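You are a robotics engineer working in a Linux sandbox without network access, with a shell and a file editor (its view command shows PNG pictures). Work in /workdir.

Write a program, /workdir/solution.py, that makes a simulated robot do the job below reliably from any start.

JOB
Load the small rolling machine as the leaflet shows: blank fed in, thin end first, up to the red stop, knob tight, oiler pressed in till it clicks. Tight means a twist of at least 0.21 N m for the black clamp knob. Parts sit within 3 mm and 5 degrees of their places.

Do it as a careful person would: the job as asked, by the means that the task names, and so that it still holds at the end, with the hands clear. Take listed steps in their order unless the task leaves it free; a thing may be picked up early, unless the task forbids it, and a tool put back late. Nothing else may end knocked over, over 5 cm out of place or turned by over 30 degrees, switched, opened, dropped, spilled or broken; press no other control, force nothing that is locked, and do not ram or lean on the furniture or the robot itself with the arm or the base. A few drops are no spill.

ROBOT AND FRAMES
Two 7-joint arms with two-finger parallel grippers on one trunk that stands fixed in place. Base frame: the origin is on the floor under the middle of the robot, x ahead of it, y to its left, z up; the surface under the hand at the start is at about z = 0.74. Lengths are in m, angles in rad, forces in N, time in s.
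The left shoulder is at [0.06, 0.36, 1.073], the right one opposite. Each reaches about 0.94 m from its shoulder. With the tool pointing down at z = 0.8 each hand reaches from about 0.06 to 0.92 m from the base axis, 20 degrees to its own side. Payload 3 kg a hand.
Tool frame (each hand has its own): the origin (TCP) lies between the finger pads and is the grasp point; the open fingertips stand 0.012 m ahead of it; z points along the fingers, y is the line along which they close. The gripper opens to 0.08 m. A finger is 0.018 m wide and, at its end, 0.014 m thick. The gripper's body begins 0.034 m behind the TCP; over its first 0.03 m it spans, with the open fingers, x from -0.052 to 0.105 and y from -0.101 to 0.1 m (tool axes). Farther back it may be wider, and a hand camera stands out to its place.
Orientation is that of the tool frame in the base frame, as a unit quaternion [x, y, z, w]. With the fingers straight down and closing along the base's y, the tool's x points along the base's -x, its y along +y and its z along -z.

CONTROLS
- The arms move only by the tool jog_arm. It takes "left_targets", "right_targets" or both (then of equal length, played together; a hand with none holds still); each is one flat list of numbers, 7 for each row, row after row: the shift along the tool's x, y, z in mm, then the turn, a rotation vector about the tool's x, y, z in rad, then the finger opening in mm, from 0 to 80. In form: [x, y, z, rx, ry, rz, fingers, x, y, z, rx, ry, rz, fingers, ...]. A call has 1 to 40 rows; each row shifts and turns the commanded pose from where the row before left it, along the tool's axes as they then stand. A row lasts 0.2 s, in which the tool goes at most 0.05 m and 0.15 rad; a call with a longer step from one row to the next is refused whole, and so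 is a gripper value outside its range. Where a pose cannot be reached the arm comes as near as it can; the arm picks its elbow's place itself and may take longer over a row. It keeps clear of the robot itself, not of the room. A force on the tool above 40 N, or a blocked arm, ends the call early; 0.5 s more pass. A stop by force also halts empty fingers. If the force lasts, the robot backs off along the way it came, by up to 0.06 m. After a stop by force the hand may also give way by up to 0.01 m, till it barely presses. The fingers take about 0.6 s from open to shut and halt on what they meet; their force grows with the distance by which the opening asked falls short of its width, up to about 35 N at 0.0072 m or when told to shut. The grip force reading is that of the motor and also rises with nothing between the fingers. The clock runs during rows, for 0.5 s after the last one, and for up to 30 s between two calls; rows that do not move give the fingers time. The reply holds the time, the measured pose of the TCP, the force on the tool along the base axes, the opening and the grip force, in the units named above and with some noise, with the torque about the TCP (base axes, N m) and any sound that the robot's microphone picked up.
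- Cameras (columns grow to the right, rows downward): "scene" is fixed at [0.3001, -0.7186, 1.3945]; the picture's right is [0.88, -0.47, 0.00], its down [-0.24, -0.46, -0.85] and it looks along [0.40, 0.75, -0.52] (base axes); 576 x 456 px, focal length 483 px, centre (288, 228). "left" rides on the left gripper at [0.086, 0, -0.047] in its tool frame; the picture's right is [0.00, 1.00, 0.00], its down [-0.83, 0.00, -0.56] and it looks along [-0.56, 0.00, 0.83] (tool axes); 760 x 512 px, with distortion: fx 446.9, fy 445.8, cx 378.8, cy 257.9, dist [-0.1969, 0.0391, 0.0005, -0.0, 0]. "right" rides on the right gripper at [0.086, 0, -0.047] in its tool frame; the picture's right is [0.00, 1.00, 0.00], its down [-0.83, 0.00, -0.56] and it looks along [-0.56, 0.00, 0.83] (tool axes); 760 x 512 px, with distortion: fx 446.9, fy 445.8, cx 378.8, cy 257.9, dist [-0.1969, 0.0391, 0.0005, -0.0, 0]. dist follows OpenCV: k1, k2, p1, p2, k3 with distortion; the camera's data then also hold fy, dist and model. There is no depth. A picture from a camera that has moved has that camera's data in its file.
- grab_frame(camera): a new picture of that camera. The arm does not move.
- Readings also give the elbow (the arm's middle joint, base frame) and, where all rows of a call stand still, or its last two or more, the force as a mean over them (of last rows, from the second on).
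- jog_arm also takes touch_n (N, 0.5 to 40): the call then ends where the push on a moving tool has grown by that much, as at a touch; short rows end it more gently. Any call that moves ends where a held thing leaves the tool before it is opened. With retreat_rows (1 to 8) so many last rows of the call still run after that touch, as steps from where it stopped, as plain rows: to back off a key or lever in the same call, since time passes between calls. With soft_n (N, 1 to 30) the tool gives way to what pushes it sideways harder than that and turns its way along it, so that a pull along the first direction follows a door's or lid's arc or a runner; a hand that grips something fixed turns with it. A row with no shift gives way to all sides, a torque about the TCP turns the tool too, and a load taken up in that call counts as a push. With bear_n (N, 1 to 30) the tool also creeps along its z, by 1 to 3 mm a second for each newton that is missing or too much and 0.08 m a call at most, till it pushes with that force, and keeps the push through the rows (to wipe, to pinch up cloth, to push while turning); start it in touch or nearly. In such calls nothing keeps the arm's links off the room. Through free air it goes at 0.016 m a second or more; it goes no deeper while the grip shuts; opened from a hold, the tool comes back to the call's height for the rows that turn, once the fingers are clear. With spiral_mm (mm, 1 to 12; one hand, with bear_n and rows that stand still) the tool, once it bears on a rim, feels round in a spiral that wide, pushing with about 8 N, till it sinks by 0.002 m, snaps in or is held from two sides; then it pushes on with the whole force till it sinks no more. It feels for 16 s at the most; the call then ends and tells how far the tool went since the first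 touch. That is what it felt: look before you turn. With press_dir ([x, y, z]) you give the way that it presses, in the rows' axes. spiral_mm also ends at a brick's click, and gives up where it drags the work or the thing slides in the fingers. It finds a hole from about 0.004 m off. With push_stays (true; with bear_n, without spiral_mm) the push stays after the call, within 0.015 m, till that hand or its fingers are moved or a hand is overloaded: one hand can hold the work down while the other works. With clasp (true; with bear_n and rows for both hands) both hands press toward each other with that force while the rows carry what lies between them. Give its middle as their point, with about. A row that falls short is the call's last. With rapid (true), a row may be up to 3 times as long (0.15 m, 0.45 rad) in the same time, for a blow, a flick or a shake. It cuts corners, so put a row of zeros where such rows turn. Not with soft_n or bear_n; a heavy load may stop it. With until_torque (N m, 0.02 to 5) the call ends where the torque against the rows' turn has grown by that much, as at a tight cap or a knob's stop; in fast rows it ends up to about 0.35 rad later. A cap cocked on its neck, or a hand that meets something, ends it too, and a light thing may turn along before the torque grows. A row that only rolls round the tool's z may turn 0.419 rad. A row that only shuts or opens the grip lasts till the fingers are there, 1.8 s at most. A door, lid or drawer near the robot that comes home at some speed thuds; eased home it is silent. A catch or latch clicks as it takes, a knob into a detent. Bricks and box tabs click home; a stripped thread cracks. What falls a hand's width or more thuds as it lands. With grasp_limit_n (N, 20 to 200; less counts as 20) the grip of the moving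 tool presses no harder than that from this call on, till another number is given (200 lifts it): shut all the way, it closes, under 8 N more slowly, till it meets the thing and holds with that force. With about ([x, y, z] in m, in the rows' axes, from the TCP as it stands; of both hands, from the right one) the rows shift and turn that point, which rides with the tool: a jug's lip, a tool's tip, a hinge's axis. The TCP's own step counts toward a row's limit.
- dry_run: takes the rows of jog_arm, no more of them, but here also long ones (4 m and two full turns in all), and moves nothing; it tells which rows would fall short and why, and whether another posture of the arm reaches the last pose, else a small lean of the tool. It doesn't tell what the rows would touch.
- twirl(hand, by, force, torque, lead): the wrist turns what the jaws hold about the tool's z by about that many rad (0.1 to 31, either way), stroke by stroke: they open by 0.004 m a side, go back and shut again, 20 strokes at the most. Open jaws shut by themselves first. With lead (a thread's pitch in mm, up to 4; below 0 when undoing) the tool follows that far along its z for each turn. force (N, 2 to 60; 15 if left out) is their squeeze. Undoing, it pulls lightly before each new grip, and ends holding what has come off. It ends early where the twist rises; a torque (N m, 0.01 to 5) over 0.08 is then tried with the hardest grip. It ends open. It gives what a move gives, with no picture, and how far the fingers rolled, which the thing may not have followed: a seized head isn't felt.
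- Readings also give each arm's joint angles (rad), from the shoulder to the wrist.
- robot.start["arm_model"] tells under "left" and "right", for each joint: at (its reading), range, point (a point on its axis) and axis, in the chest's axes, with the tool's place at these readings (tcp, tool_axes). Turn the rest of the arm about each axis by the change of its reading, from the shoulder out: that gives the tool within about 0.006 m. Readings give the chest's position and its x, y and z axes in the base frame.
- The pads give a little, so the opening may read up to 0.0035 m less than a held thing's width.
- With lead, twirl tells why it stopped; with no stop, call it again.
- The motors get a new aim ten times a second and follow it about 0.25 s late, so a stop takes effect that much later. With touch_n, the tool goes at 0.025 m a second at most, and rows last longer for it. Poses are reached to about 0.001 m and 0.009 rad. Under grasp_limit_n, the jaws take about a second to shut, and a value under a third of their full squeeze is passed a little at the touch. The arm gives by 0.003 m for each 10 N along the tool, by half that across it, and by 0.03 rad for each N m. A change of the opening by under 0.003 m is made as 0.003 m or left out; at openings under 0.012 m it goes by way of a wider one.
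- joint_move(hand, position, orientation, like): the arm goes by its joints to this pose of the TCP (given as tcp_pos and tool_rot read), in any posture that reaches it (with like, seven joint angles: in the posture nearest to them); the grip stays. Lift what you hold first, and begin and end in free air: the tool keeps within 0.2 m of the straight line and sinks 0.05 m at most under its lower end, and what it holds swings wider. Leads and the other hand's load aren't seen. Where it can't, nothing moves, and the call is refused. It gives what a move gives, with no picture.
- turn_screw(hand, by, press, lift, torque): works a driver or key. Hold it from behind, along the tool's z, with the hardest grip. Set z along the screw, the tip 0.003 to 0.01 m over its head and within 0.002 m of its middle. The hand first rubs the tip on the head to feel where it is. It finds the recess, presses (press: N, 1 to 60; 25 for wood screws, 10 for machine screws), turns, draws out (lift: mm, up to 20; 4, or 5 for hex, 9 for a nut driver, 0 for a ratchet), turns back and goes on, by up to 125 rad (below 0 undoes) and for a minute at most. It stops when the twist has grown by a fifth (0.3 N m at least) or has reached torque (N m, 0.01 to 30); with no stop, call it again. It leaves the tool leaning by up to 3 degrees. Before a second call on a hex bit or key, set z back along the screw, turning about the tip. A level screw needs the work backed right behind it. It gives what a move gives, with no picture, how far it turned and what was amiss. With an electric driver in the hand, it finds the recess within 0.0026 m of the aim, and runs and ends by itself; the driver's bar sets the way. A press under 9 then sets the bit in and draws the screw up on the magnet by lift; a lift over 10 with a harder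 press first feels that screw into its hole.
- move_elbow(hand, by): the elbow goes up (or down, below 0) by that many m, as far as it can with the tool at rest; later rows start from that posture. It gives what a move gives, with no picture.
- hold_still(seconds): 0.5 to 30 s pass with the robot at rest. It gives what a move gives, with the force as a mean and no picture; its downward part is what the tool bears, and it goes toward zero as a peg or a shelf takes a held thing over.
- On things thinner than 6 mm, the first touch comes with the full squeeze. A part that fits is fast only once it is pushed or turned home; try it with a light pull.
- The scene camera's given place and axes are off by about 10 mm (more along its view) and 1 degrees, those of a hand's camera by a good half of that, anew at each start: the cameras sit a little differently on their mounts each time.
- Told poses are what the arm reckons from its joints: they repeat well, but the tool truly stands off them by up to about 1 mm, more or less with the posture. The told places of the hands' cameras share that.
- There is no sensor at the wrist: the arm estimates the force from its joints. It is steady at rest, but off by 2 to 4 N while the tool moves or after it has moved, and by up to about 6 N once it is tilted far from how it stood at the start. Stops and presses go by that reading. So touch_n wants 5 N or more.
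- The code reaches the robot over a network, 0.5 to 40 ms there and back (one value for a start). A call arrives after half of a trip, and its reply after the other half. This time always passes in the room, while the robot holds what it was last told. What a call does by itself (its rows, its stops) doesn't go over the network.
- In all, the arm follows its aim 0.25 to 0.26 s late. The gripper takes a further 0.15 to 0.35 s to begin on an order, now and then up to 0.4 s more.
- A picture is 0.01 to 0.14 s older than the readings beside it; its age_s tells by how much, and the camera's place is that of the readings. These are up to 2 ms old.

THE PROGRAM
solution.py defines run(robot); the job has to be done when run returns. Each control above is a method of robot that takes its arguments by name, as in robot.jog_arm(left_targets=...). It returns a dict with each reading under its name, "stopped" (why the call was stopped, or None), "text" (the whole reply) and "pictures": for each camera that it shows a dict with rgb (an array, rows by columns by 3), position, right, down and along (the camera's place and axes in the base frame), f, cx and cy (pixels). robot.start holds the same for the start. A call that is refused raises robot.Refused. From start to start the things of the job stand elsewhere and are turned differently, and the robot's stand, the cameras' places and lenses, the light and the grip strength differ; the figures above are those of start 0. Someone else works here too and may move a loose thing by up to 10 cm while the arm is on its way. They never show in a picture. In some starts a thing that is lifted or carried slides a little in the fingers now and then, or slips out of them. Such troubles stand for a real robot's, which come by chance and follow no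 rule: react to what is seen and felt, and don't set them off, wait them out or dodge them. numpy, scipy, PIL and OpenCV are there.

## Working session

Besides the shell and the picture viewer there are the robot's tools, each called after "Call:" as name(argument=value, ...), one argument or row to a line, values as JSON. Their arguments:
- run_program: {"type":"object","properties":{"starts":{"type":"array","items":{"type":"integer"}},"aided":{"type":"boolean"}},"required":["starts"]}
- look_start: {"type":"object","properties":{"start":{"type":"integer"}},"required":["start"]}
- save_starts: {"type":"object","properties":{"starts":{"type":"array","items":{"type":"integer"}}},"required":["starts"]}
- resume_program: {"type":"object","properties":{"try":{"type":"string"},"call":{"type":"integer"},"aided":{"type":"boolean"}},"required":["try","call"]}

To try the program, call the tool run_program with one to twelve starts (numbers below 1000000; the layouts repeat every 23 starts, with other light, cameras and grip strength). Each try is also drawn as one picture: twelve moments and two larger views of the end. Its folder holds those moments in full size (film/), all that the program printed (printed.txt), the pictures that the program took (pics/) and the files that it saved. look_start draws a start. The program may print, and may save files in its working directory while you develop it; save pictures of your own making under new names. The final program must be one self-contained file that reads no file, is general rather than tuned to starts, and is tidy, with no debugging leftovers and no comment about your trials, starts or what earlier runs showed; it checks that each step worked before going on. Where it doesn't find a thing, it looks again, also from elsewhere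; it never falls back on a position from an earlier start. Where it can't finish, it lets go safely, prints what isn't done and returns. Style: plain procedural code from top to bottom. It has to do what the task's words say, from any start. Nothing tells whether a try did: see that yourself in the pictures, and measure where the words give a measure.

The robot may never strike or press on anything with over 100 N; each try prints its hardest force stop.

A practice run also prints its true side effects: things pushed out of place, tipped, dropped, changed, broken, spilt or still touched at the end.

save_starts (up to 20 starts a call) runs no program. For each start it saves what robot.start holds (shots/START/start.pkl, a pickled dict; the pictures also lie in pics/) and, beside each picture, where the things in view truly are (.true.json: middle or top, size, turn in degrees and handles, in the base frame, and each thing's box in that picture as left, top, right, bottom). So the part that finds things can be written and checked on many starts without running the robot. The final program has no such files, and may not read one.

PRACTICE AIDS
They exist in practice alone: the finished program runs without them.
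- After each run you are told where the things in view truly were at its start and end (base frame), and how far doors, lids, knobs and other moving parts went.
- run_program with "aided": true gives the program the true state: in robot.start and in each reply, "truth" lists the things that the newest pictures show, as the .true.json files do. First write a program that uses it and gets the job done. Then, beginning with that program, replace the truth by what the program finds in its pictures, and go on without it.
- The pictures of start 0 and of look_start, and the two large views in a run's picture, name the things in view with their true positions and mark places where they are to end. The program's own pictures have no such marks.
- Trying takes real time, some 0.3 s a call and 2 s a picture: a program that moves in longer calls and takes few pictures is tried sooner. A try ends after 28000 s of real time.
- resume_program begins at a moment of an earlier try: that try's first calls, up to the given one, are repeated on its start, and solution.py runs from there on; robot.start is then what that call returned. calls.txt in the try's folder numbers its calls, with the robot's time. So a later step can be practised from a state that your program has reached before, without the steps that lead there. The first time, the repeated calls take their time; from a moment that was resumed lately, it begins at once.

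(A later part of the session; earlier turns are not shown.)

```bash
cd /workdir && cat src/80_act.py
```

```text
# ---------------------------------------------------------------- keeping track of the parts

SEEN = 0.3                            # the merit from which a fit counts
FINE = [(3, 5), (3, 0), (2, 0), (2, 0)]
SEARCH_ORDER = ("pusher", "stop", "front rest", "rear rest", "guard", "blank", "bush", "oiler", "knob")
FEED = 120.0                          # the blank is laid down so far short of the stop
WAY_IN = {"bush": (-18, 3), "blank": (-FEED - 25, 5), "knob": (-3, 11), "oiler": (-3, 6)}    # along each one's own axis


def place_of(name):
    return SCENE["machine"] @ PLACES[name]


def is_round(name):
    return SECTORS[kind(name)] == 36


def apart(name, pose, other):
    """How far two poses of a part differ, in mm and in degrees, leaving out turns that change nothing."""
    distance = np.linalg.norm(middle_of(name, pose) - middle_of(name, other))
    if is_round(name):
        return distance, angle_between(pose[:3, 2], other[:3, 2])
    return distance, min(miss(twin, other)[1] for twin in twins(kind(name), pose))


def nearest_twin(name, pose, to, any_turn=False):
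    """The pose among those that look like this one that is turned least from another."""
    if is_round(name) or any_turn:
        return frame(pose[:3, 3], upright(to, EZ, pose[:3, 2])[:3, :3])
    return min(twins(kind(name), pose), key=lambda twin: miss(twin, to)[1])


def steadied(views):
    """The machine as these views have it, which were taken near one another and share the arm's small error."""
    return refine(MACHINE, SCENE["machine"], views, surroundings()[1:], [1, 1, 1, 6e-4, 6e-4, 1.5e-3], FINE,
                  pivot=views[-1]["tool"][:3, 3])


def lose(name):
    LAST_SEEN[name] = middle_of(name, PARTS.pop(name))


def fit_near(name, guesses, views):
    """The best fit of a part on the machine, close to one of these poses."""
    model, others = model_of(name), surroundings(name)
    spread = [1.5, 1.5, 1.5, *np.array([0.3, 0.3, 3]) / model["radius"]]
    return max((judge(kind(name), refine(model, guess, views, others, spread, FINE), views, others) for guess in guesses),
               key=lambda fit: fit["evidence"])


def find(name, views, near=None):
    """Looks for a part in these views, and notes where it is; one that was seen before may be on its way into its place."""
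    fits = [fit for fit in search(kind(name), views, surroundings(), near) if fit["evidence"] > 50]
    if name in LAST_SEEN:
        ways = product(np.arange(*WAY_IN.get(name, (0, 1)), 3), (0, 20, 40) if name == "knob" else (0,))
        fits.append(fit_near(name, [place_of(name) @ shift(0, 0, z) @ turn(EZ, yaw) for z, yaw in ways], views))
    for fit in sorted(fits, key=lambda f: -f["evidence"]):
        log("   find", name, "%.2f %.0f" % (fit["merit"], fit["evidence"]), p6(fit["pose"]))
        if fit["merit"] > SEEN:
            PARTS[name] = fit["pose"]
            return True
    return False


def views_round(point):
    """Pictures of one spot from several sides, taken by the nearer hand."""
    hand = min(JAWS, key=lambda h: np.linalg.norm(point - SHOULDER[h]))
    sides = [(0, 78, 330), (55, 58, 330), (0, 45, 330), (-55, 58, 330)]
    views = [view for side in sides for view in look_at(hand, point, *side)]
    for view in views:
        view["off"] = inv(camera(view)) @ SCENE["machine"] @ inv(steadied([view])) @ camera(view)
    return views


def shows(view, name):
    """Whether a view takes in enough of a part, where it is thought to be, to tell if it is there."""
    return len(seen_edges(model_of(name), PARTS[name], view, surroundings(name))[0]) >= 50


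def review(views, names):
    """Fits these parts anew where the views show enough of them; one that has gone counts as missing."""
    for name in names:
        others = surroundings(name)
        shown = sum(len(seen_edges(model_of(name), PARTS[name], view, others)[0]) for view in views)
        if shown > 0.8 * sum(len(seen_edges(model_of(name), PARTS[name], {**view, "fingers": []}, [])[0]) for view in views) \
                and any(project(view, carry(PARTS[name], model_of(name)["corners"]))[1].all() for view in views):
            fit = best_fit(kind(name), [PARTS[name]], views, others)
            log("   review", name, "%.2f" % fit["merit"], np.round(apart(name, fit["pose"], PARTS[name]), 1))
            if fit["merit"] < 0.15:
                lose(name)


def find_missing():
    """Looks for each part that is not where it was thought to be: first nearby, then all over the bench."""
    for name in [n for n in SEARCH_ORDER if n not in PARTS]:
        if name in LAST_SEEN:
            views = views_round(np.array([*LAST_SEEN[name][:2], SCENE["bench"] + 20]))
            review(views, loose_parts())
            if find(name, views, LAST_SEEN[name]):
                continue
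        views = survey()
        review(views, loose_parts())
        if not find(name, views):
            raise Trouble(f"the {name} is not to be seen")
    if len(PARTS) < len(PLACES):
        find_missing()


# ---------------------------------------------------------------- picking up

def feel(hand, target, force, stride=2.0):
    """Goes slowly to a pose, and stops where it meets something."""
    return follow(hand, line(AIM[hand], target, stride), touch_n=force)


def lower(hand, target):
    """Goes down among things, to a pose on the way to which nothing should be met."""
    if feel(hand, target, 10, 5) and miss(tool_pose(hand), target)[0] > 3.5:
        raise Trouble(f"the {hand} hand met something on its way down")


def hover(hand, tool):
    """The pose above this one from which the hand travels."""
    if hand in HELD:
        return raised(tool, max(lift_to_travel(hand, tool[None])[0], 24))
    return raised(tool, max(SCENE["bench"] + TRAVEL_Z - carry(tool, load_points(hand))[:, 2].min(), 30))


def rise(hand):
    """Lifts the hand straight up to the height at which it travels."""
    start = AIM[hand]
    move(hand, line(start, raised(start, 14), 7) + line(raised(start, 14), hover(hand, start), 30), still=1)


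def look_again(name, views):
    """Fits a part anew to close views, the last of which has to bear it out."""
    fit = best_fit(kind(name), [PARTS[name]], views, surroundings(name))
    fit = judge(kind(name), fit["pose"], views[-1:], surroundings(name))
    log("   again", name, "%.2f" % fit["merit"], p6(fit["pose"]), np.round(apart(name, fit["pose"], PARTS[name]), 2))
    if fit["merit"] < SEEN:
        lose(name)
        raise Trouble(f"the {name} is no longer where it was")
    PARTS[name] = fit["pose"]


def approach(plan):
    """Brings the open hand close over the part, with a look at it and its neighbours; gives the tool pose that grips it."""
    name, hand = plan["name"], plan["hand"]
    expected, tool = PARTS[name], plan["start"] @ inv(plan["in_hand"])
    before = tool @ shift(0, 0, -plan["back"])
    JAWS[hand] = max(plan["opening"], 64)
    travel(hand, hover(hand, before))
    views = [snap(hand)]
    if not shows(views[0], name):
        views = look_at(hand, middle_of(name), 0, 70, 280) or views
        travel(hand, hover(hand, before))
    look_again(name, views)
    review(views, [n for n in loose_parts() if n != name and np.linalg.norm(middle_of(n) - tool[:3, 3]) < 220])
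    if len(PARTS) < len(PLACES):
        raise Trouble("a part has been moved")
    low = max(lift_needed(hand, before[None], 12, 12)[0], 40 - plan["back"])
    if low < tool_pose(hand)[2, 3] - before[2, 3] - 20:
        move(hand, line(AIM[hand], raised(before, low), 14), still=1)
        views.append(snap(hand))
        if shows(views[-1], name):
            look_again(name, views)
    if max(apart(name, PARTS[name], expected)) > 5:
        raise Trouble(f"the {name} lies otherwise than it seemed")
    return nearest_twin(name, PARTS[name], expected) @ inv(expected) @ tool


def grip(plan):
    """Closes the fingers on the part as planned; gives the tool pose from which they went in."""
    name, hand = plan["name"], plan["hand"]
    tool = approach(plan)
    before = tool @ shift(0, 0, -plan["back"])
    set_jaws(hand, plan["opening"])
    move(hand, line(AIM[hand], raised(before, max(lift_needed(hand, before[None], 5, 4)[0], 0)), 14))
    lose(name)
    stopped = follow(hand, line(AIM[hand], before, 4.5) + line(before, tool, 4.5), touch_n=9)
    slide = inv(tool_pose(hand)) @ tool
    log("   down", stopped, p6(inv(slide)), reading(hand, "force"))
    if stopped and np.linalg.norm(slide[:3, 3]) > 3.5:
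        follow(hand, line(AIM[hand], AIM[hand] @ shift(0, 0, -plan["back"]), 5))
        raise Trouble(f"the fingers met something on their way to the {name}")
    set_jaws(hand, 0)
    log("   grip", width(hand), plan["width"], reading(hand, "grip_force"), reading(hand, "force"))
    if not -4.5 < width(hand) - plan["width"] < (9 if plan["askew"] else 3.5):
        set_jaws(hand, plan["opening"])
        follow(hand, line(AIM[hand], before, 5))
        raise Trouble(f"the fingers did not close on the {name} as they should")
    HELD[hand] = name, frame(slide[:3, 3] * (1, 0, 1), rot(rotvec(slide) * EY)) @ plan["in_hand"]    # the pads line it up
    OUTLINES.pop(hand, None)
    return before


def pick(plan):
    """Takes a part up, the way the fingers came; a bush that hangs in its holder is drawn out first."""
    name, hand = plan["name"], plan["hand"]
    before = grip(plan)
    if name != "blank":
        look_at_load(hand)
    own = (inv(place_of(name)) @ held_pose(hand))[:3, 3]
    if name == "bush" and np.hypot(*own[:2]) < 9 and own[2] > -30:
        before = frame(place_of(name)[:3, 2] * (-30 - own[2])) @ AIM[hand]
    if follow(hand, line(AIM[hand], before, 4) + line(before, raised(before, 8), 4.5), touch_n=16):
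        raise Trouble(f"the {name} is caught")
    rise(hand)
    look_at_load(hand)


# ---------------------------------------------------------------- putting down

TWISTING = ("stop", "guard", "knob")  # these are held by a round grip, and may turn in it
SLIDES = [shift(-0.85 * far, 0, 0.5 * far) @ turn(EY, pitch) for far in (-3, 0, 3) for pitch in (-4, 0, 4)]
FAR_SLIDES = [shift(x, 0, z) @ turn(EY, pitch) for x in (-6, 0, 6) for z in (-4, 3, 10) for pitch in (-30, -15, 0, 15, 30)]


def held_pose(hand):
    return tool_pose(hand) @ HELD[hand][1]


def tool_for(hand, pose):
    """The tool pose that brings the held part to this pose."""
    return pose @ inv(HELD[hand][1])


def fit_held(hand, model, view, slides, twists):
    """Fits a held part, which counts as unmoved unless a slide or a twist fits clearly better; gives its support too."""
    (name, in_hand), tool, others = HELD[hand], view["tool"], surroundings()

    def fit(guess, play, passes):
        spread = [play, 0.5, play, 0.004 * play, 0.0015 * play ** 3, 0.02 if name in TWISTING else 0.004]
        pose = refine(model, guess, [view], others, spread, passes, tool[:3, :3], tool[:3, 3])
        support, count = edge_support(model, pose, [view], others)
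        distance, angle = miss(inv(pose) @ tool, inv(in_hand))
        doubt = min(0.1 * distance + 0.05 * angle, 0.1 if name == "blank" else 0.22) * (play > 1)
        return support * min(1, count / 20) - doubt, support, pose

    fits = [fit(tool @ in_hand, 1, FINE)]
    if fits[0][1] < 0.7:
        fits += [fit(tool @ slide @ in_hand, 3, [(4, 14)] + FINE) for slide in slides]
        fits += [fit(pose, 3, [(4, 8)] + FINE) for *_, pose in sorted(fits[1:], key=lambda f: -f[1])[:4]]
    if fits[0][1] < 0.85 and name in TWISTING:
        fits += [fit(tool @ in_hand @ turn(EZ, side * twist), 1, FINE) for twist in twists for side in (-1, 1)]
    fits[0] = fits[0][0] + 0.08, *fits[0][1:]
    return max(fits, key=lambda f: f[0])[1:]


def look_at_load(hand):
    """Follows the held part's pose in the hand by a new picture; gives that view, in which the part hides things."""
    name, view = HELD[hand][0], snap(hand)
    model, others, before = model_of(name), surroundings(), held_pose(hand)
    keen = {**view, "slopes": view["slopes"] * (6.0 if name == "guard" else 1.0)}    # its clear panes show faintly
    if len(seen_edges(model, before, view, others)[0]) > 0.6 * len(seen_edges(model, before, view, [])[0]):
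        changes = (SLIDES, (1.5, 3, 4.5, 6)) if hand in OUTLINES or name == "blank" else ((), ())
        support, pose = fit_held(hand, OUTLINES.get(hand, model), keen, *changes)
        log("   in hand", name, hand in OUTLINES, "%.2f" % support, p6(inv(view["tool"]) @ pose @ inv(HELD[hand][1])))
        if support < 0.4:
            sags = [frame(-far * view["tool"][2, :3] * (1, 0, 1)) for far in range(2, 15, 2)]
            support, pose = fit_held(hand, model, keen, SLIDES + FAR_SLIDES + sags, range(2, 17, 2))
            log("   slid", name, "%.2f" % support, p6(inv(view["tool"]) @ pose @ inv(HELD[hand][1])))
            OUTLINES.pop(hand, None)
        if support > SEEN:
            HELD[hand] = name, inv(view["tool"]) @ pose
            outline = traced(model, pose, keen, others)
            if len(outline["at"]) >= 20:
                OUTLINES.setdefault(hand, outline)
    return {**view, "fingers": view["fingers"] + [({**model, "slack": -1.0}, held_pose(hand))]}


def bring(plan, way, depth):
    """Brings the held part before the plan's end, which it is to enter by depth along way; gives that end as last seen."""
    hand, name = plan["hand"], plan["name"]
    in_machine, before = inv(SCENE["machine"]) @ plan["end"], frame(-way * (depth + 4))
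    travel(hand, hover(hand, tool_for(hand, before @ plan["end"])))
    views = []
    for _ in range(5):
        views.append(look_at_load(hand))
        machine = steadied(views[:2])
        log("   machine", carry(machine @ inv(SCENE["machine"]), plan["end"][:3, 3]) - plan["end"][:3, 3], p6(inv(SCENE["machine"]) @ machine)[3:])
        goal = nearest_twin(name, machine @ in_machine, held_pose(hand), name == "knob")
        off = miss(held_pose(hand), before @ goal)
        log("   off", np.round(off, 2))
        if off[0] < 3 and off[1] < 1.5:
            return goal
        if not hand_fits(hand, tool_for(hand, goal), plan["release"]):
            break
        ready = tool_for(hand, before @ goal)
        above = raised(ready, max(tool_pose(hand)[2, 3] - ready[2, 3], 8))
        move(hand, line(AIM[hand], above))
        lower(hand, raised(ready, 6))
        move(hand, [ready], still=1)
    raise Trouble(f"the {name} has slid too far in the fingers")


def short_of(hand, goal, way):
    return (goal[:3, 3] - held_pose(hand)[:3, 3]) @ way


def rub_in(hand, goal, press):
    """Presses the held part down on its rim by so many mm and swings its foot round in growing circles, till it sinks."""
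    arm = 100.0 if HELD[hand][0] == "pusher" else 1000.0    # the stud holds the pusher's top, so it has to tilt
    on_rim, pivot = tool_pose(hand), frame(goal[:3, 3] + EZ * arm)
    for steps in np.arange(48).reshape(-1, 8):
        follow(hand, [raised(pivot, -press) @ turn(heading(40 * k), np.degrees((1.3 + k / 24) / arm))
                      @ turn(EZ, 0.8 * np.sin(1.7 * k)) @ inv(pivot) @ on_rim for k in steps])
        log("   rub", p6(inv(goal) @ held_pose(hand)))
        if tool_pose(hand)[2, 3] < on_rim[2, 3] - 0.6 * press:
            break
    follow(hand, [raised(tool_pose(hand), -press)])


def find_opening(hand, goal, way, depth, sure, tries, press=0):
    """Touches the held part to its opening, a little off each time, till it goes in by sure; gives the goal as found."""
    across = SCENE["machine"][:3, 0]
    for number, (u, v) in enumerate(tries):
        aim = frame(u * across + v * np.cross(across, way)) @ goal
        clear = frame(-way * (depth + 2.5 - short_of(hand, aim, way) + (AIM[hand] - tool_pose(hand))[:3, 3] @ way)) @ AIM[hand]
        if number % 5 == 4 or number and press:
            move(hand, line(AIM[hand], clear), still=1)
            look_at_load(hand)
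        move(hand, [clear] + line(clear, tool_for(hand, frame(-way * (depth + 2.5)) @ aim)))
        stopped = feel(hand, tool_for(hand, frame(-way * (depth - sure - 2)) @ aim), 6, 2.2)
        log("   peck", np.round((u, v), 2), bool(stopped), "in %.1f" % (depth - short_of(hand, aim, way)), p6(held_pose(hand) @ inv(aim) @ frame(aim[:3, 3])) - np.r_[aim[:3, 3], 0, 0, 0], reading(hand, "force"))
        if press and short_of(hand, aim, way) > depth - sure:
            rub_in(hand, aim, press)
            aim = frame(way * short_of(hand, aim, way)) @ held_pose(hand)
        if short_of(hand, aim, way) < depth - sure:
            return aim
    move(hand, line(AIM[hand], tool_for(hand, frame(-way * (depth + 4)) @ goal), 5))
    raise Trouble(f"the {HELD[hand][0]} does not go into its place")


def slide_in(hand, goal, way, depth):
    """Pushes the held part on along its bore, each time on the line into which the bore has led it."""
    for _ in range(3):
        feel(hand, tool_for(hand, frame(way * short_of(hand, goal, way)) @ held_pose(hand)), 12)
        log("   slide", p6(inv(goal) @ held_pose(hand)), reading(hand, "force"))
        if short_of(hand, goal, way) < 2.5:
            return
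    follow(hand, line(AIM[hand], tool_for(hand, frame(-way * (depth + 4)) @ goal), 4))
    raise Trouble(f"the {HELD[hand][0]} sticks")


def push_home(hand, goal, way, force):
    """Pushes the held part on till it seats."""
    stopped = feel(hand, tool_for(hand, frame(way * force / 2.5) @ goal), force, 1.5)
    log("   home", bool(stopped), "short %.1f" % short_of(hand, goal, way), reading(hand, "force"))
    look_at_load(hand)
    if short_of(hand, goal, way) > 2.3:
        raise Trouble(f"the {HELD[hand][0]} has not seated")


def let_go(hand, opening):
    """Opens the jaws, notes where the part was left, and lifts the hand clear; gives a view of the part."""
    follow(hand, line(AIM[hand], tool_pose(hand)))
    name, pose = HELD[hand][0], held_pose(hand)
    del HELD[hand]
    PARTS[name] = pose
    set_jaws(hand, opening)
    move(hand, line(AIM[hand], raised(AIM[hand], 25), 7), still=1)
    view = snap(hand)
    rise(hand)
    return view


def set_down(plan):
    """Stands or lays the held part on the bench, and sees how it has come to rest."""
    hand, name = plan["hand"], plan["name"]
    tilt = angle_between(plan["end"][:3, 2], EZ)
    if plan["askew"] or all(abs(tilt - abs(degrees)) > 1 for _, degrees in STANCES[kind(name)]):
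        return set_down_roughly(plan)
    goal = bring(plan, -EZ, 4)
    feel(hand, tool_for(hand, raised(goal, -4)), 6, 1.5)
    look_again(name, [let_go(hand, plan["release"])])


def set_down_roughly(plan):
    """Sets a part on the bench that was taken askew or will tip there, to be looked for afterwards."""
    hand, tool = plan["hand"], tool_for(plan["hand"], plan["end"])
    travel(hand, hover(hand, tool))
    lower(hand, raised(tool, 14))
    feel(hand, raised(tool, -4), 6, 1.5)
    let_go(hand, max(plan["release"], width(hand) + 14))
    lose(plan["name"])


def put_back(hand):
    """Puts what the hand holds down on the bench: level if the hand's shape allows that, else a little tipped."""
    look_at_load(hand)
    name, in_hand = HELD[hand]
    poses, spot_costs = set_down_poses(name, held_pose(hand)[:3, 3])
    level = np.reshape([twins(kind(name), pose) for pose in poses], (-1, 4, 4)) @ inv(in_hand)
    obstacles = obstacle_map(surroundings())
    for tip, fall in product((0, 8, -8, 16, -16, 28, -28, 45, -45), (0, 5, 10)):
        tools = level @ turn(EY, tip)
        tools[:, 2, 3] = SCENE["bench"] + fall - (tools[:, 2, :3] @ carry(in_hand, model_of(name)["corners"]).T).min(1)
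        cost = np.where(above_bench(tools), np.repeat(spot_costs, SECTORS[kind(name)]) + ease(hand, tools), np.inf)
        best = np.argsort(cost)[:150]
        tight, openings = room_for(hand, tools[best], np.full(len(best), width(hand)), obstacles)
        if np.isfinite(cost[best] + tight).any():
            k = (cost[best] + tight).argmin()
            log("   put back", tip, fall)
            return set_down({"hand": hand, "name": name, "end": tools[best[k]] @ in_hand, "release": openings[k], "askew": tip or fall})
    raise Trouble(f"there is no place to put the {name} down")


# ---------------------------------------------------------------- pushing with the shut fingers

def obstacles_round(name):
    """The obstacles with this part among them, and without it."""
    return obstacle_map(surroundings()), obstacle_map(surroundings(name))


def fingers_at(points, way, reach, with_part, without):
    """The best hand and pose for touching one of these points and pushing on along way so far, with their cost."""
    azimuth = np.degrees(np.arctan2(way[1], way[0]))
    stances = np.array([turn(EY, -lean) @ turn(EX, side) @ turn(EZ, azimuth + yaw) @ DOWN @ shift(0, 0, -7)
                        for lean in range(0, 46, 5) for side in (0, -20, 20) for yaw in (0, 90, 180, 270)])
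    tips = FINGER_SKIN[FINGER_SKIN[:, 2] >= 0]
    stances[:, :3, 3] -= np.outer((carry_all(stances, np.vstack([tips, tips * (1, -1, 1)])) @ way).max(1), way)
    tools = np.vstack([frame(point) @ stances for point in points])
    checks = [(frame(-way * 8) @ tools, with_part)] + [(frame(way * s) @ tools, without) for s in np.linspace(0, reach, 8)]
    costs = {}
    for hand in JAWS:
        cost = np.max([ease(hand, there) for there, _ in checks], 0) + (tools[:, 2, 3] - tools[:, 2, 3].min()) / 10
        gaps = np.where(np.isfinite(cost), GAPS[-1], 0)
        for there, near in checks:
            there = there[gaps > 0]
            gaps[gaps > 0] = np.min([gaps[gaps > 0], gap_of(near, body_points(hand, there), 0.7),
                                     gap_of(near, carry_all(there, finger_points(0)), 0)], 0)
        costs[hand] = cost + np.where(gaps > 0, 10 / gaps.clip(min=1), np.inf)
    hand = min(costs, key=lambda h: costs[h].min())
    return costs[hand].min(), hand, tools[costs[hand].argmin()]


def taking_costs(name, shifts):
    """For each of these shifts of a part, the least cost in a sample of its grasps from above."""
    grasps, obstacles = GRASPS[kind(name)], obstacle_map(surroundings(name))
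    tools = (twins(kind(name), PARTS[name])[:, None] @ grasps["poses"]).reshape(-1, 4, 4)
    some = np.argsort(np.where(above_bench(tools), tools[:, 2, 2] + np.abs(tools[:, 2, 1]), 2))[:240:5]
    widths, own_costs = (np.resize(grasps[key], len(tools))[some] for key in ("widths", "costs"))
    costs = []
    for moved in (frame(way) @ tools[some] for way in shifts):
        hand = min(JAWS, key=lambda h: ease(h, moved).min())
        costs.append((ease(hand, moved) + room_for(hand, moved, widths, obstacles)[0] + own_costs).min())
    return np.array(costs)


def pushes(name):
    """Straight pushes that make a part easier to take, the best first: the gain, the way and the length of each."""
    heights, points = height_map(surroundings(name)), carry(PARTS[name], SKINS[kind(name)])
    ground = cv2.erode(heights, np.ones((7, 7)))
    sunk = (height_at(ground, points) - points[:, 2]).clip(0) + 2
    grid = np.dstack(np.meshgrid(*[corner + np.arange(size) for corner, size in zip(MAP_CORNER, MAP_SIZE)], indexing="ij"))
    room = ndimage.distance_transform_edt(over_bench(grid) & (heights < points[:, 2].min() - SCENE["bench"] + 8)).clip(max=50)
    lengths, found = np.arange(0, 161, 5), []
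    for way in map(heading, range(0, 360, 10)):
        moved = points + lengths[:, None, None] * way
        free = ((height_at(ground, moved) - moved[..., 2] < sunk) & (over_bench(moved) >= over_bench(points))).all(1).cumprod()
        away = np.min([np.linalg.norm(moved.mean(1)[:, :2] - SHOULDER[hand][:2], axis=1) for hand in JAWS], 0)
        worth = height_at(room, moved).mean(1) - 0.2 * (away - 740).clip(0) - 0.04 * lengths
        found += [(worth[k] - worth[0], way, lengths[k]) for k in (2, 4, 7, 11, 16, 23, 32) if free[k]]
    eased = 30 - taking_costs(name, [way * length for _, way, length in found]).clip(max=30)
    return sorted([(gain / 2 + more, *push) for (gain, *push), more in zip(found, eased)], key=lambda push: -push[0])


def plan_push(name, way, length, with_part, without):
    """How the shut fingers can get behind a part and push it so far."""
    points, middle = carry(PARTS[name], SKINS[kind(name)]), middle_of(name)
    strip = points[np.abs((points - middle) @ np.cross(EZ, way)) < 14]
    rear = strip[(strip - middle) @ way < ((strip - middle) @ way).min() + 8]
    low, high = rear[:, 2].min(), rear[:, 2].max()
    touch = (middle + way * ((rear - middle) @ way).min()) * (1, 1, 0)
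    heights = np.linspace(min(low + 7, high), min(low + 30, high), 3)
    cost, hand, tool = fingers_at([touch + EZ * z for z in heights], way, length, with_part, without)
    return {"name": name, "hand": hand, "cost": cost, "tool": tool, "shift": way * length, "act": push}


def plan_drag(name, way, length, with_part, without):
    """How the blank can be pinched, wherever there is room along it, and dragged so far."""
    sweeps = [(frame(way * length * share), np.eye(4), without) for share in (0.25, 0.5, 0.75, 1)]
    choices = options(name, [PARTS[name]], with_part, sweeps, grasps=DRAGS)
    return {**best_move(name, choices, choices), "cost": least(choices), "shift": way * length, "act": drag}


def plan_nudge(name):
    """The best of the pushes for which there is room for the hand."""
    best, best_worth, obstacles = None, -np.inf, obstacles_round(name)
    for number, (gain, way, length) in enumerate(pushes(name)[:60]):
        if gain - 2 < best_worth:
            break
        for planner in [plan_push] + [plan_drag] * (name == "blank" and number < 12):
            plan = planner(name, way, length, *obstacles)
            log("   push", planner.__name__, "%.1f" % gain, way, length, "%.1f" % plan["cost"])
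            if gain - plan["cost"] > best_worth:
                best, best_worth = plan, gain - plan["cost"]
    if best is None:
        lose(name)
        raise Trouble(f"the {name} can neither be taken nor pushed")
    return best


def push(plan):
    hand, name, tool, way = plan["hand"], plan["name"], plan["tool"], unit(plan["shift"])
    behind = frame(-8 * way) @ tool
    JAWS[hand] = 0.0
    travel(hand, hover(hand, behind))
    lose(name)
    lower(hand, behind)
    feel(hand, frame(plan["shift"]) @ tool, 12, 4)
    LAST_SEEN[name] += tool_pose(hand)[:3, 3] - tool[:3, 3]
    move(hand, line(AIM[hand], frame(-6 * way) @ tool_pose(hand), 3))
    rise(hand)


def drag(plan):
    grip(plan)
    feel(plan["hand"], frame(plan["shift"] + 1.5 * EZ) @ AIM[plan["hand"]], 12, 4)
    let_go(plan["hand"], plan["opening"])
    lose(plan["name"])


def nudge(name):
    """Moves a part that cannot be taken over the bench into more room, to be looked for there."""
    plan = plan_nudge(name)
    plan["act"](plan)
```

```bash
cd /workdir && cat src/85_steps.py src/90_job.py
```

```text
# ---------------------------------------------------------------- the steps of the leaflet

# For each kind of part: the way in which it enters its place, how far, and how far short of it the jaws let go.
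ENTRY = {"rest": (-EZ, 6, 0), "stop": (-EZ, 12, 0), "bush": (EY, 26, 8), "blank": (-EZ, 14, 0), "pusher": (-EZ, 76, 0),
         "knob": (-EZ, 8, 8), "oiler": (-EZ, 9, 0), "guard": (-EZ, 12, 0)}
TIP = 4.5                             # the degrees by which the guard is tipped as it enters
SIDEWAYS = sorted(product(range(-3, 4), repeat=2), key=lambda shifts: np.hypot(*shifts))[:37]


def machine_way(way):
    return SCENE["machine"][:3, :3] @ way


def drop_off(name):
    """Where the jaws let go of the part."""
    way, _, short = ENTRY[kind(name)]
    return frame(-machine_way(way * short + EY * FEED * (name == "blank"))) @ place_of(name)


def in_place(name):
    return max(np.array(apart(name, PARTS[name], place_of(name))) / (3.8, 6.0)) < 1 or name == "knob" and started(name)


def started(name):
    """Whether the part is in its place, or on the way into it."""
    if name not in WAY_IN:
        return in_place(name)
    own, (first, last) = inv(place_of(name)) @ PARTS[name], WAY_IN[name]
    return np.hypot(*own[:2, 3]) < 3.5 and first < own[2, 3] < last and angle_between(own[:3, 2], EZ) < 6


def end_options(name, left_out=()):
    """The grasps with which the part can be brought into its place, and the knob turned there."""
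    way, depth, short = ENTRY[kind(name)]
    end, before = drop_off(name), -machine_way(way) * (depth - short + 4)
    others = surroundings(name, *left_out)
    changes = {"bush": [frame(before)], "knob": spun(np.eye(4), end[:3, 3], (-50, 50)),
               "guard": [tipped(end, 0, 3, -4, TIP)]}.get(name, ())
    poses = spun(end, end[:3, 3], range(0, 60, 10) if name == "knob" else (0,))
    return options(name, poses, obstacle_map(others + [(model_of(name), end)]),
                   [(change, np.eye(4), obstacle_map(others)) for change in changes], (end[:3, 3] + before, height_map(others)))


def watch(name, views, changes=(np.eye(4),)):
    """Fits a part on the machine to close views, trying these changes of its pose; gives the machine as seen there."""
    machine = steadied(views)
    fit = fit_near(name, [machine @ inv(SCENE["machine"]) @ PARTS[name] @ change for change in changes], views)
    log("   watch", name, "%.2f" % fit["merit"], p6(inv(machine @ PLACES[name]) @ nearest_twin(name, fit["pose"], place_of(name))))
    if fit["merit"] < SEEN:
        lose(name)
        raise Trouble(f"the {name} is not where it was left")
    PARTS[name] = SCENE["machine"] @ inv(machine) @ fit["pose"]
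    return machine


def widest_stroke(hand, tool, centre):
    """The longest clockwise turn, up to 210 degrees, that the hand can make about the stud, as tool poses."""
    tools = spun(tool, centre, np.arange(720, 0, -7.5))
    tight = room_for(hand, tools, np.full(len(tools), 33.0), obstacle_map(surroundings("knob")))[0]
    runs = ndimage.label((strain(hand, tools) < 2.5) & np.isfinite(tight))[0]
    stroke = tools[runs == np.bincount(runs, minlength=2)[1:].argmax() + 1]
    return stroke[max(len(stroke) - 29, 0) // 2:][:29]


def start_thread(plan):
    """Sets the held knob on the stud and turns it, till a light pull shows that the thread has caught."""
    hand = plan["hand"]
    stroke = widest_stroke(hand, tool_for(hand, plan["end"]), plan["end"][:3, 3])[:21]
    if len(stroke) < 5:
        raise Trouble("the hand cannot turn the knob as it holds it")
    for u, v in SIDEWAYS[:5]:
        goal = shift(u, v, 0) @ bring({**plan, "end": stroke[0] @ HELD[hand][1]}, -EZ, 0)
        move(hand, [tool_for(hand, raised(goal, 3))])
        stopped = feel(hand, tool_for(hand, raised(goal, -3)), 6, 1.5)
        log("   on stud", bool(stopped), p6(inv(goal) @ held_pose(hand)), reading(hand, "force"), len(stroke))
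        follow(hand, spun(AIM[hand], goal[:3, 3], -7.5 * np.arange(1, len(stroke))), until_torque=0.5)
        low = tool_pose(hand)
        log("   turned", p6(inv(goal) @ held_pose(hand)), reading(hand, "force"))
        follow(hand, [low, raised(low, 2), raised(low, 4)], still=2)
        log("   pull", p6(inv(goal) @ held_pose(hand)), reading(hand, "force"))
        if tool_pose(hand)[2, 3] - low[2, 3] < 2.3:
            follow(hand, [low])
            return
    raise Trouble("the knob's thread does not catch")


def tipped(goal, x, y, z, tilt):
    """The change that tips the guard about its feet's near corners, and sets these so far off their slots' rims."""
    corner = frame(goal[:3, 3], SCENE["machine"][:3, :3]) @ shift(0, -28, 0)
    return corner @ shift(x, y, 12 + z) @ turn(EX, tilt) @ inv(corner)


def tip_in(hand, goal):
    """Sets the guard's feet into their slots corners first, and rights it against the slots' ends; gives the goal as found."""
    def tool(*place):
        return tool_for(hand, tipped(goal, *place) @ goal)

    for x in (0, -1, 1, -2, 2, -0.5, 0.5, -1.5, 1.5, -3, 3):
        move(hand, line(AIM[hand], tool(x, 2.5, 2.5, TIP), 4, 0.03))
        feel(hand, tool(x, 2.5, -3, TIP), 6, 2.2)
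        log("   tip", x, p6(inv(tool(x, 2.5, 0, TIP) @ HELD[hand][1]) @ held_pose(hand)), reading(hand, "force"))
        if tool_pose(hand)[2, 3] < tool(x, 2.5, -1.7, TIP)[2, 3]:
            follow(hand, [tool(x, y, -2.5, TIP) for y in (1, -0.5, -2, -3.5)]
                   + [tool(x, -3.5, -2.5, TIP * s) for s in (0.75, 0.5, 0.25, 0)])
            log("   level", p6(inv(goal) @ held_pose(hand)), reading(hand, "force"))
            follow(hand, [tool(x, -3, -4, 0), tool(x, -2, -5.5, 0), tool(x, -1, -7, 0)], touch_n=9)
            log("   righted", p6(inv(goal) @ held_pose(hand)), reading(hand, "force"))
            if short_of(hand, goal, -EZ) < 7:
                return frame(machine_way(EX) * x) @ goal
        move(hand, line(AIM[hand], raised(AIM[hand], 7), 3.6), still=1)
        look_at_load(hand)
    raise Trouble("the guard does not go into its slots")


def insert(plan):
    """Carries the held part to its opening and feels it in."""
    hand, name = plan["hand"], plan["name"]
    way, depth, short = ENTRY[kind(name)]
    way, depth = machine_way(way), depth - short
    goal = bring(plan, way, depth)
    if name == "blank":
        feel(hand, tool_for(hand, goal), 6)
    elif name == "bush":
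        slide_in(hand, find_opening(hand, goal, way, depth, 7, SIDEWAYS[:13]), way, depth)
    elif name == "pusher":
        goal = find_opening(hand, goal, way, depth, 8, SIDEWAYS)
        feel(hand, tool_for(hand, raised(goal, 12)), 15, 4)
        if short_of(hand, goal, way) > 16:
            raise Trouble("the pusher sticks on the stud")
        push_home(hand, find_opening(hand, goal, way, 6, 3.5, 0.7 * np.array(SIDEWAYS[:5]), 5), way, 10)
    elif name == "oiler":
        HEARD.clear()
        feel(hand, tool_for(hand, raised(find_opening(hand, goal, way, depth, 3.5, SIDEWAYS), -11)), 28, 1.5)
    elif name == "stop":
        push_home(hand, find_opening(hand, goal, way, depth, 6, SIDEWAYS), way, 10)
    elif name == "guard":
        push_home(hand, tip_in(hand, goal), way, 10)
    else:
        push_home(hand, find_opening(hand, goal, way, depth, 3.5, SIDEWAYS[:9], 3.5), way, 10)
    log("   left at", p6(inv(goal) @ held_pose(hand)), reading(hand, "force"))


def put_in(plan):
    """Leaves the held part in its place, or on the way into it, and sees that it stays there."""
    hand, name = plan["hand"], plan["name"]
    start_thread(plan) if name == "knob" else insert(plan)
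    view = let_go(hand, plan["release"])
    changes = [shift(0, 0, z) for z in ((0, -4, 4, 8) if name in WAY_IN else (0,))]
    watch(name, [view] if shows(view, name) else views_round(middle_of(name)), changes)


def still_to_go(name):
    """How far a part that enters along its own axis stands short of its place."""
    return abs((inv(place_of(name)) @ PARTS[name])[2, 3])


def get_behind(name, rear, way, changes):
    """Sets the shut fingers behind a part, after a look at it; gives the hand and its pose when the part is home."""
    short = still_to_go(name)
    cost, hand, tool = fingers_at(carry(place_of(name), [(0, 0, rear)]) - way * short, way, short, *obstacles_round(name))
    if np.isinf(cost):
        raise Trouble(f"the fingers cannot get at the {name}")
    home = frame(way * short) @ tool
    JAWS[hand] = 50.0
    travel(hand, hover(hand, frame(-way * 8) @ tool))
    view = snap(hand)
    if shows(view, name):
        home = watch(name, [view], changes) @ inv(SCENE["machine"]) @ home
    if not started(name):
        raise Trouble(f"the {name} does not lie as it should")
    behind = frame(-way * (still_to_go(name) + 8)) @ home
    set_jaws(hand, 0)
    move(hand, line(AIM[hand], hover(hand, behind)))
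    lower(hand, behind)
    return hand, home


def stand_back(hand, name, way, changes):
    """Draws the fingers back from a part that they have pushed, and sees whether it is home."""
    move(hand, line(AIM[hand], frame(-way * 12) @ tool_pose(hand), 4))
    rise(hand)
    JAWS[hand] = 50.0
    follow(hand, [], still=2)
    PARTS[name] = place_of(name)
    views = [snap(hand)]
    watch(name, views if shows(views[0], name) else views_round(middle_of(name)), changes)
    if still_to_go(name) > 1.8:
        raise Trouble(f"the {name} is not yet home")


def push_bush():
    way, changes = machine_way(EY), [shift(0, 0, z) for z in (0, -4, -8)]
    hand, home = get_behind("bush", -12, way, changes)
    stopped = feel(hand, frame(way * 7) @ home, 22)
    log("   bush pushed", stopped, p6(tool_pose(hand))[:3] - home[:3, 3], reading(hand, "force"))
    stand_back(hand, "bush", way, changes)


def feed_blank():
    way = machine_way(EY)
    changes = [shift(0, 0, z) @ turn(EX, flip) for flip in (0, 180) for z in (0, -4, 4, -8, 8, -14, 14, -20, 20)]
    hand, home = get_behind("blank", -150, way, changes)
    stopped = feel(hand, frame(-way * 5) @ home, 14, 4)
    log("   blank pushed", stopped, p6(tool_pose(hand))[:3] - home[:3, 3], reading(hand, "force"))
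    PARTS["blank"] = frame(way * ((tool_pose(hand)[:3, 3] - home[:3, 3]) @ way)) @ place_of("blank")
    if stopped:
        raise Trouble("the blank sticks")
    feel(hand, frame(way * 0.6) @ home, 8, 2.8)
    log("   blank home", p6(tool_pose(hand))[:3] - home[:3, 3], reading(hand, "force"))
    stand_back(hand, "blank", way, changes[:5])


def tighten_knob():
    """Turns the knob stroke by stroke, till it is down on the pusher and no longer follows the fingers."""
    centre, turns = carry(place_of("knob"), (0, 0, 20)), [turn(EZ, yaw) for yaw in (0, 15, 30, 45)]
    strokes = [(hand, widest_stroke(hand, frame(centre) @ DOWN @ turn(EY, lean), centre), abs(lean))
               for hand in JAWS for lean in (0, 10, -10, 20, -20, 30, -30)]
    hand, stroke, _ = max(strokes, key=lambda s: len(s[1]) - s[2] / 3)
    log("   strokes", hand, len(stroke), _)
    if len(stroke) < 5:
        raise Trouble("no hand can turn the knob")
    JAWS[hand] = 48.0
    travel(hand, hover(hand, stroke[0]))
    stroke = watch("knob", [snap(hand)], turns) @ inv(SCENE["machine"]) @ stroke
    lower(hand, stroke[0])
    watch("knob", [snap(hand)], turns)
    idle = 0
    for _ in range(80):
        before = PARTS["knob"]
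        rows = len(stroke) - 1 if still_to_go("knob") > 1.5 else 12 if len(stroke) > 12 and not idle else 4
        set_jaws(hand, 0)
        stopped = follow(hand, stroke[1:rows + 1], until_torque=0.4)
        log("   stroke", rows, bool(stopped), reading(hand, "force"), reading(hand, "torque"), width(hand), reading(hand, "grip_force"))
        set_jaws(hand, 48)
        reached = int(np.argmin([miss(pose, tool_pose(hand))[1] for pose in stroke]))
        move(hand, stroke[reached::-1], still=1)
        watch("knob", [snap(hand)], turns)
        idle = idle + 1 if still_to_go("knob") < 1.2 and apart("knob", PARTS["knob"], before)[1] < 10 else 0
        if idle == 2:
            mark_("tight")
            return rise(hand)
    raise Trouble("the knob does not get tight")


def clicked():
    return any(word in sound for sound in HEARD for word in ("snap", "click"))


def press_oiler():
    """Presses on the oiler's cap with the shut fingers, unless it has clicked already."""
    if not clicked():
        changes = [shift(0, 0, z) for z in (0, 3)]
        hand, home = get_behind("oiler", 46, -EZ, changes)
        stopped = feel(hand, raised(home, -14), 31, 1.2)
        log("   oiler pressed", stopped, p6(tool_pose(hand))[:3] - home[:3, 3], reading(hand, "force"))
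        stand_back(hand, "oiler", -EZ, changes)
    if not clicked():
        raise Trouble("the oiler has not clicked")


FINISH = {"bush": push_bush, "blank": feed_blank, "knob": tighten_knob, "oiler": press_oiler}

# ---------------------------------------------------------------- making room

FUMBLES = {}                          # for each part, how often in a row it could not be picked up
AWKWARD = 11.0                        # the cost from which it is worth moving another part out of the way


def covered(name, pose, margin, left_out):
    """Whether another loose part stands over this one at that pose, or within the margin of doing so."""
    heights = height_map([(model_of(n), PARTS[n]) for n in loose_parts() if n != name and n not in left_out])
    points = carry(pose, SKINS[kind(name)])
    return (height_at(widened(heights, margin), points) > points[:, 2].clip(SCENE["bench"]) + 12).any()


def taking_cost(name, left_out=()):
    return np.inf if covered(name, PARTS[name], 0, left_out) else least(start_options(name, left_out))


def fitting_cost(name, left_out=()):
    if covered(name, drop_off(name), 30 if name == "blank" else 12, left_out):
        return np.inf
    return least(end_options(name, left_out))


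def neighbours(name, pose, within):
    """The other loose parts that come so near to this one at that pose, the nearest first."""
    points = carry(pose, SKINS[kind(name)][::7])[:, None, :2]
    gaps = {other: np.linalg.norm(points - carry(PARTS[other], SKINS[kind(other)][::7])[:, :2], axis=-1).min()
            for other in loose_parts() if other != name}
    return sorted([other for other in gaps if gaps[other] < within], key=gaps.get)


def hindrance(name, pose, cost_of):
    """The loose part without which it would be clearly easier to handle this one at that pose, if there is one."""
    cost = cost_of(name)
    near = neighbours(name, pose, 150) if cost > AWKWARD else []
    for left_out in [[other] for other in near] + [near] * (len(near) > 1):
        if cost_of(name, left_out) < cost - 3:
            return left_out[0]
    return next(iter(neighbours(name, pose, 40)), None) if np.isinf(cost) else None


def hemmed_in_by(name):
    """A later part that would be hard to take once this one is fitted, if there is one."""
    for other in neighbours(name, place_of(name), 110):
        now = taking_cost(other, loose_parts())
        lying, PARTS[name] = PARTS[name], place_of(name)
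        DONE.append(name)
        then = taking_cost(other, loose_parts())
        PARTS[DONE.pop()] = lying
        if then > max(AWKWARD, now + 3):
            return other
    return None


def next_move(name):
    """The next move toward getting this part fitted: the part to move, the plan for it, and how that ends."""
    other = hindrance(name, drop_off(name), fitting_cost) or hemmed_in_by(name)
    mover, spared = other or name, set()
    for _ in range(2):
        blocker = hindrance(mover, PARTS[mover], taking_cost)
        if blocker is None:
            break
        mover, spared = blocker, (spared | {mover}) - {blocker}
    starts, aside = start_options(mover), other or mover != name
    if np.isinf(least(starts)) or FUMBLES.get(mover, 0) >= 3:
        return mover, None, nudge
    ends = end_options(mover, loose_parts() if aside else ())
    direct = best_move(mover, starts, ends)
    if aside or np.isinf(direct["cost"]) or direct["askew"]:
        direct = {"cost": np.inf}
    detour = by_way_of_bench(mover, starts, ends, spared) if direct["cost"] > 9 else {"cost": np.inf}
    log("   plan", name, "via", other, mover, direct.get("hand"), "direct %.1f detour %.1f" % (direct["cost"], detour["cost"]))
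    if np.isinf(min(direct["cost"], detour["cost"])):
        return mover, None, nudge
    if direct["cost"] < detour["cost"] + 3:
        return mover, direct, put_in
    return mover, detour, set_down


def choose_rest():
    """The two rests are alike: the one that is easier to take goes in first."""
    rests = ["front rest", "rear rest"]
    if not any(started(name) for name in rests) and taking_cost(rests[1]) < taking_cost(rests[0]):
        PARTS.update(zip(rests, [PARTS[name] for name in reversed(rests)]))


# ---------------------------------------------------------------- the job

TRIES = 15                            # attempts at one step before it is given up


def work_on(name):
    """One attempt to get a part fitted, from wherever it is."""
    free_hands()
    for _ in range(6):
        find_missing()
        if name == "front rest" and "rear rest" not in DONE:
            choose_rest()
        if started(name):
            mark_("finish " + name)
            return FINISH[name]() if name in FINISH else None
        mover, plan, finish = next_move(name)
        if plan is None:
            FUMBLES[mover] = 0
            nudge(mover)
        else:
            FUMBLES[mover] = FUMBLES.get(mover, 0) + 1
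            pick(plan)
            FUMBLES[mover] = 0
            finish(plan)
    raise Trouble(f"the {name} has not got to its place")


def free_hands():
    """After a trouble: puts down what is still held, and lifts both hands clear."""
    for hand in JAWS:
        if hand in HELD:
            if feel(hand, hover(hand, tool_pose(hand)), 14, 4):
                let_go(hand, width(hand) + 12)
            else:
                put_back(hand)
        elif miss(tool_pose(hand), hover(hand, tool_pose(hand)))[0] > 31 or JAWS[hand] < width(hand) - 4:
            if JAWS[hand] < width(hand) - 4:
                set_jaws(hand, width(hand) + 12)
            try:
                rise(hand)
            except OutOfReach:
                unwind(hand)


def get_bearings(views):
    """Looks the bench over, and finds the machine, the leaflet and the parts; the views so far tell where to look."""
    free_hands()
    for hand in JAWS:
        find_tint(hand, views)
    SCENE["machine"] = spot_machine(views, SCENE["bench"])[1]
    views[:] = survey()
    for hand in JAWS:
        find_tint(hand, views)
        find_mount(hand, views)
    machine = calibrate(spot_machine(views, SCENE["bench"])[1], views, [])
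    log(p6(machine), [p6(m) for m in MOUNT.values()], edge_support(MACHINE, machine, views, []))
    if min(edge_support(MACHINE, machine, [v for v in views if v["hand"] == hand], [])[0] for hand in JAWS) < 0.45:
        raise Trouble("the machine is not to be made out")
    SCENE.update(machine=machine, bench=machine[2, 3])
    SCENE.update(leaflet=find_leaflet(views), top=find_top(views))
    SCENE["ground"] = height_map(surroundings(*PARTS))
    for name in SEARCH_ORDER:
        find(name, views)


def inspect():
    """Looks the loaded machine over; a part that is not in its place counts as not done."""
    views = views_round(carry(SCENE["machine"], (0, -200, 60))) + views_round(carry(SCENE["machine"], (0, 0, 80)))
    for name in PLACES:
        fit = best_fit(kind(name), [PARTS[name]], views, surroundings(name))
        PARTS[name] = fit["pose"]
        log("   inspect", name, "%.2f" % fit["merit"], np.round(apart(name, fit["pose"], place_of(name)), 1))
        if fit["merit"] < 0.2 or not in_place(name):
            DONE.remove(name)
            lose(name)


def attempt(what, step, *arguments):
    """Runs a step, and tells whether it went without trouble."""
    try:
        step(*arguments)
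    except Trouble as trouble:
        log("TROUBLE", trouble)
        print(f"{what}: {trouble}")
        return False
    return True


def load_machine():
    """Works through the leaflet, trying each step again after a trouble, and looks the result over."""
    tries = dict.fromkeys(PLACES, 0)
    while len(DONE) < len(PLACES):
        name = next(n for n in PLACES if n not in DONE)
        tries[name] += 1
        if tries[name] > TRIES:
            return
        mark_(name)
        if attempt(name, work_on, name):
            DONE.append(name)
        if len(DONE) == len(PLACES):
            attempt("last look", inspect)


def withdraw():
    free_hands()
    for hand in JAWS:
        park(hand)


def run(robot):
    views = connect(robot)
    if any(attempt("first look", get_bearings, views) for _ in range(3)):
        load_machine()
    if not any(attempt("withdrawing", withdraw) for _ in range(3)):
        print("The hands could not be drawn clear.")
    left = [name for name in PLACES if name not in DONE]
    print(f"Not done: {', '.join(left)}." if left else "The machine is loaded.")
```

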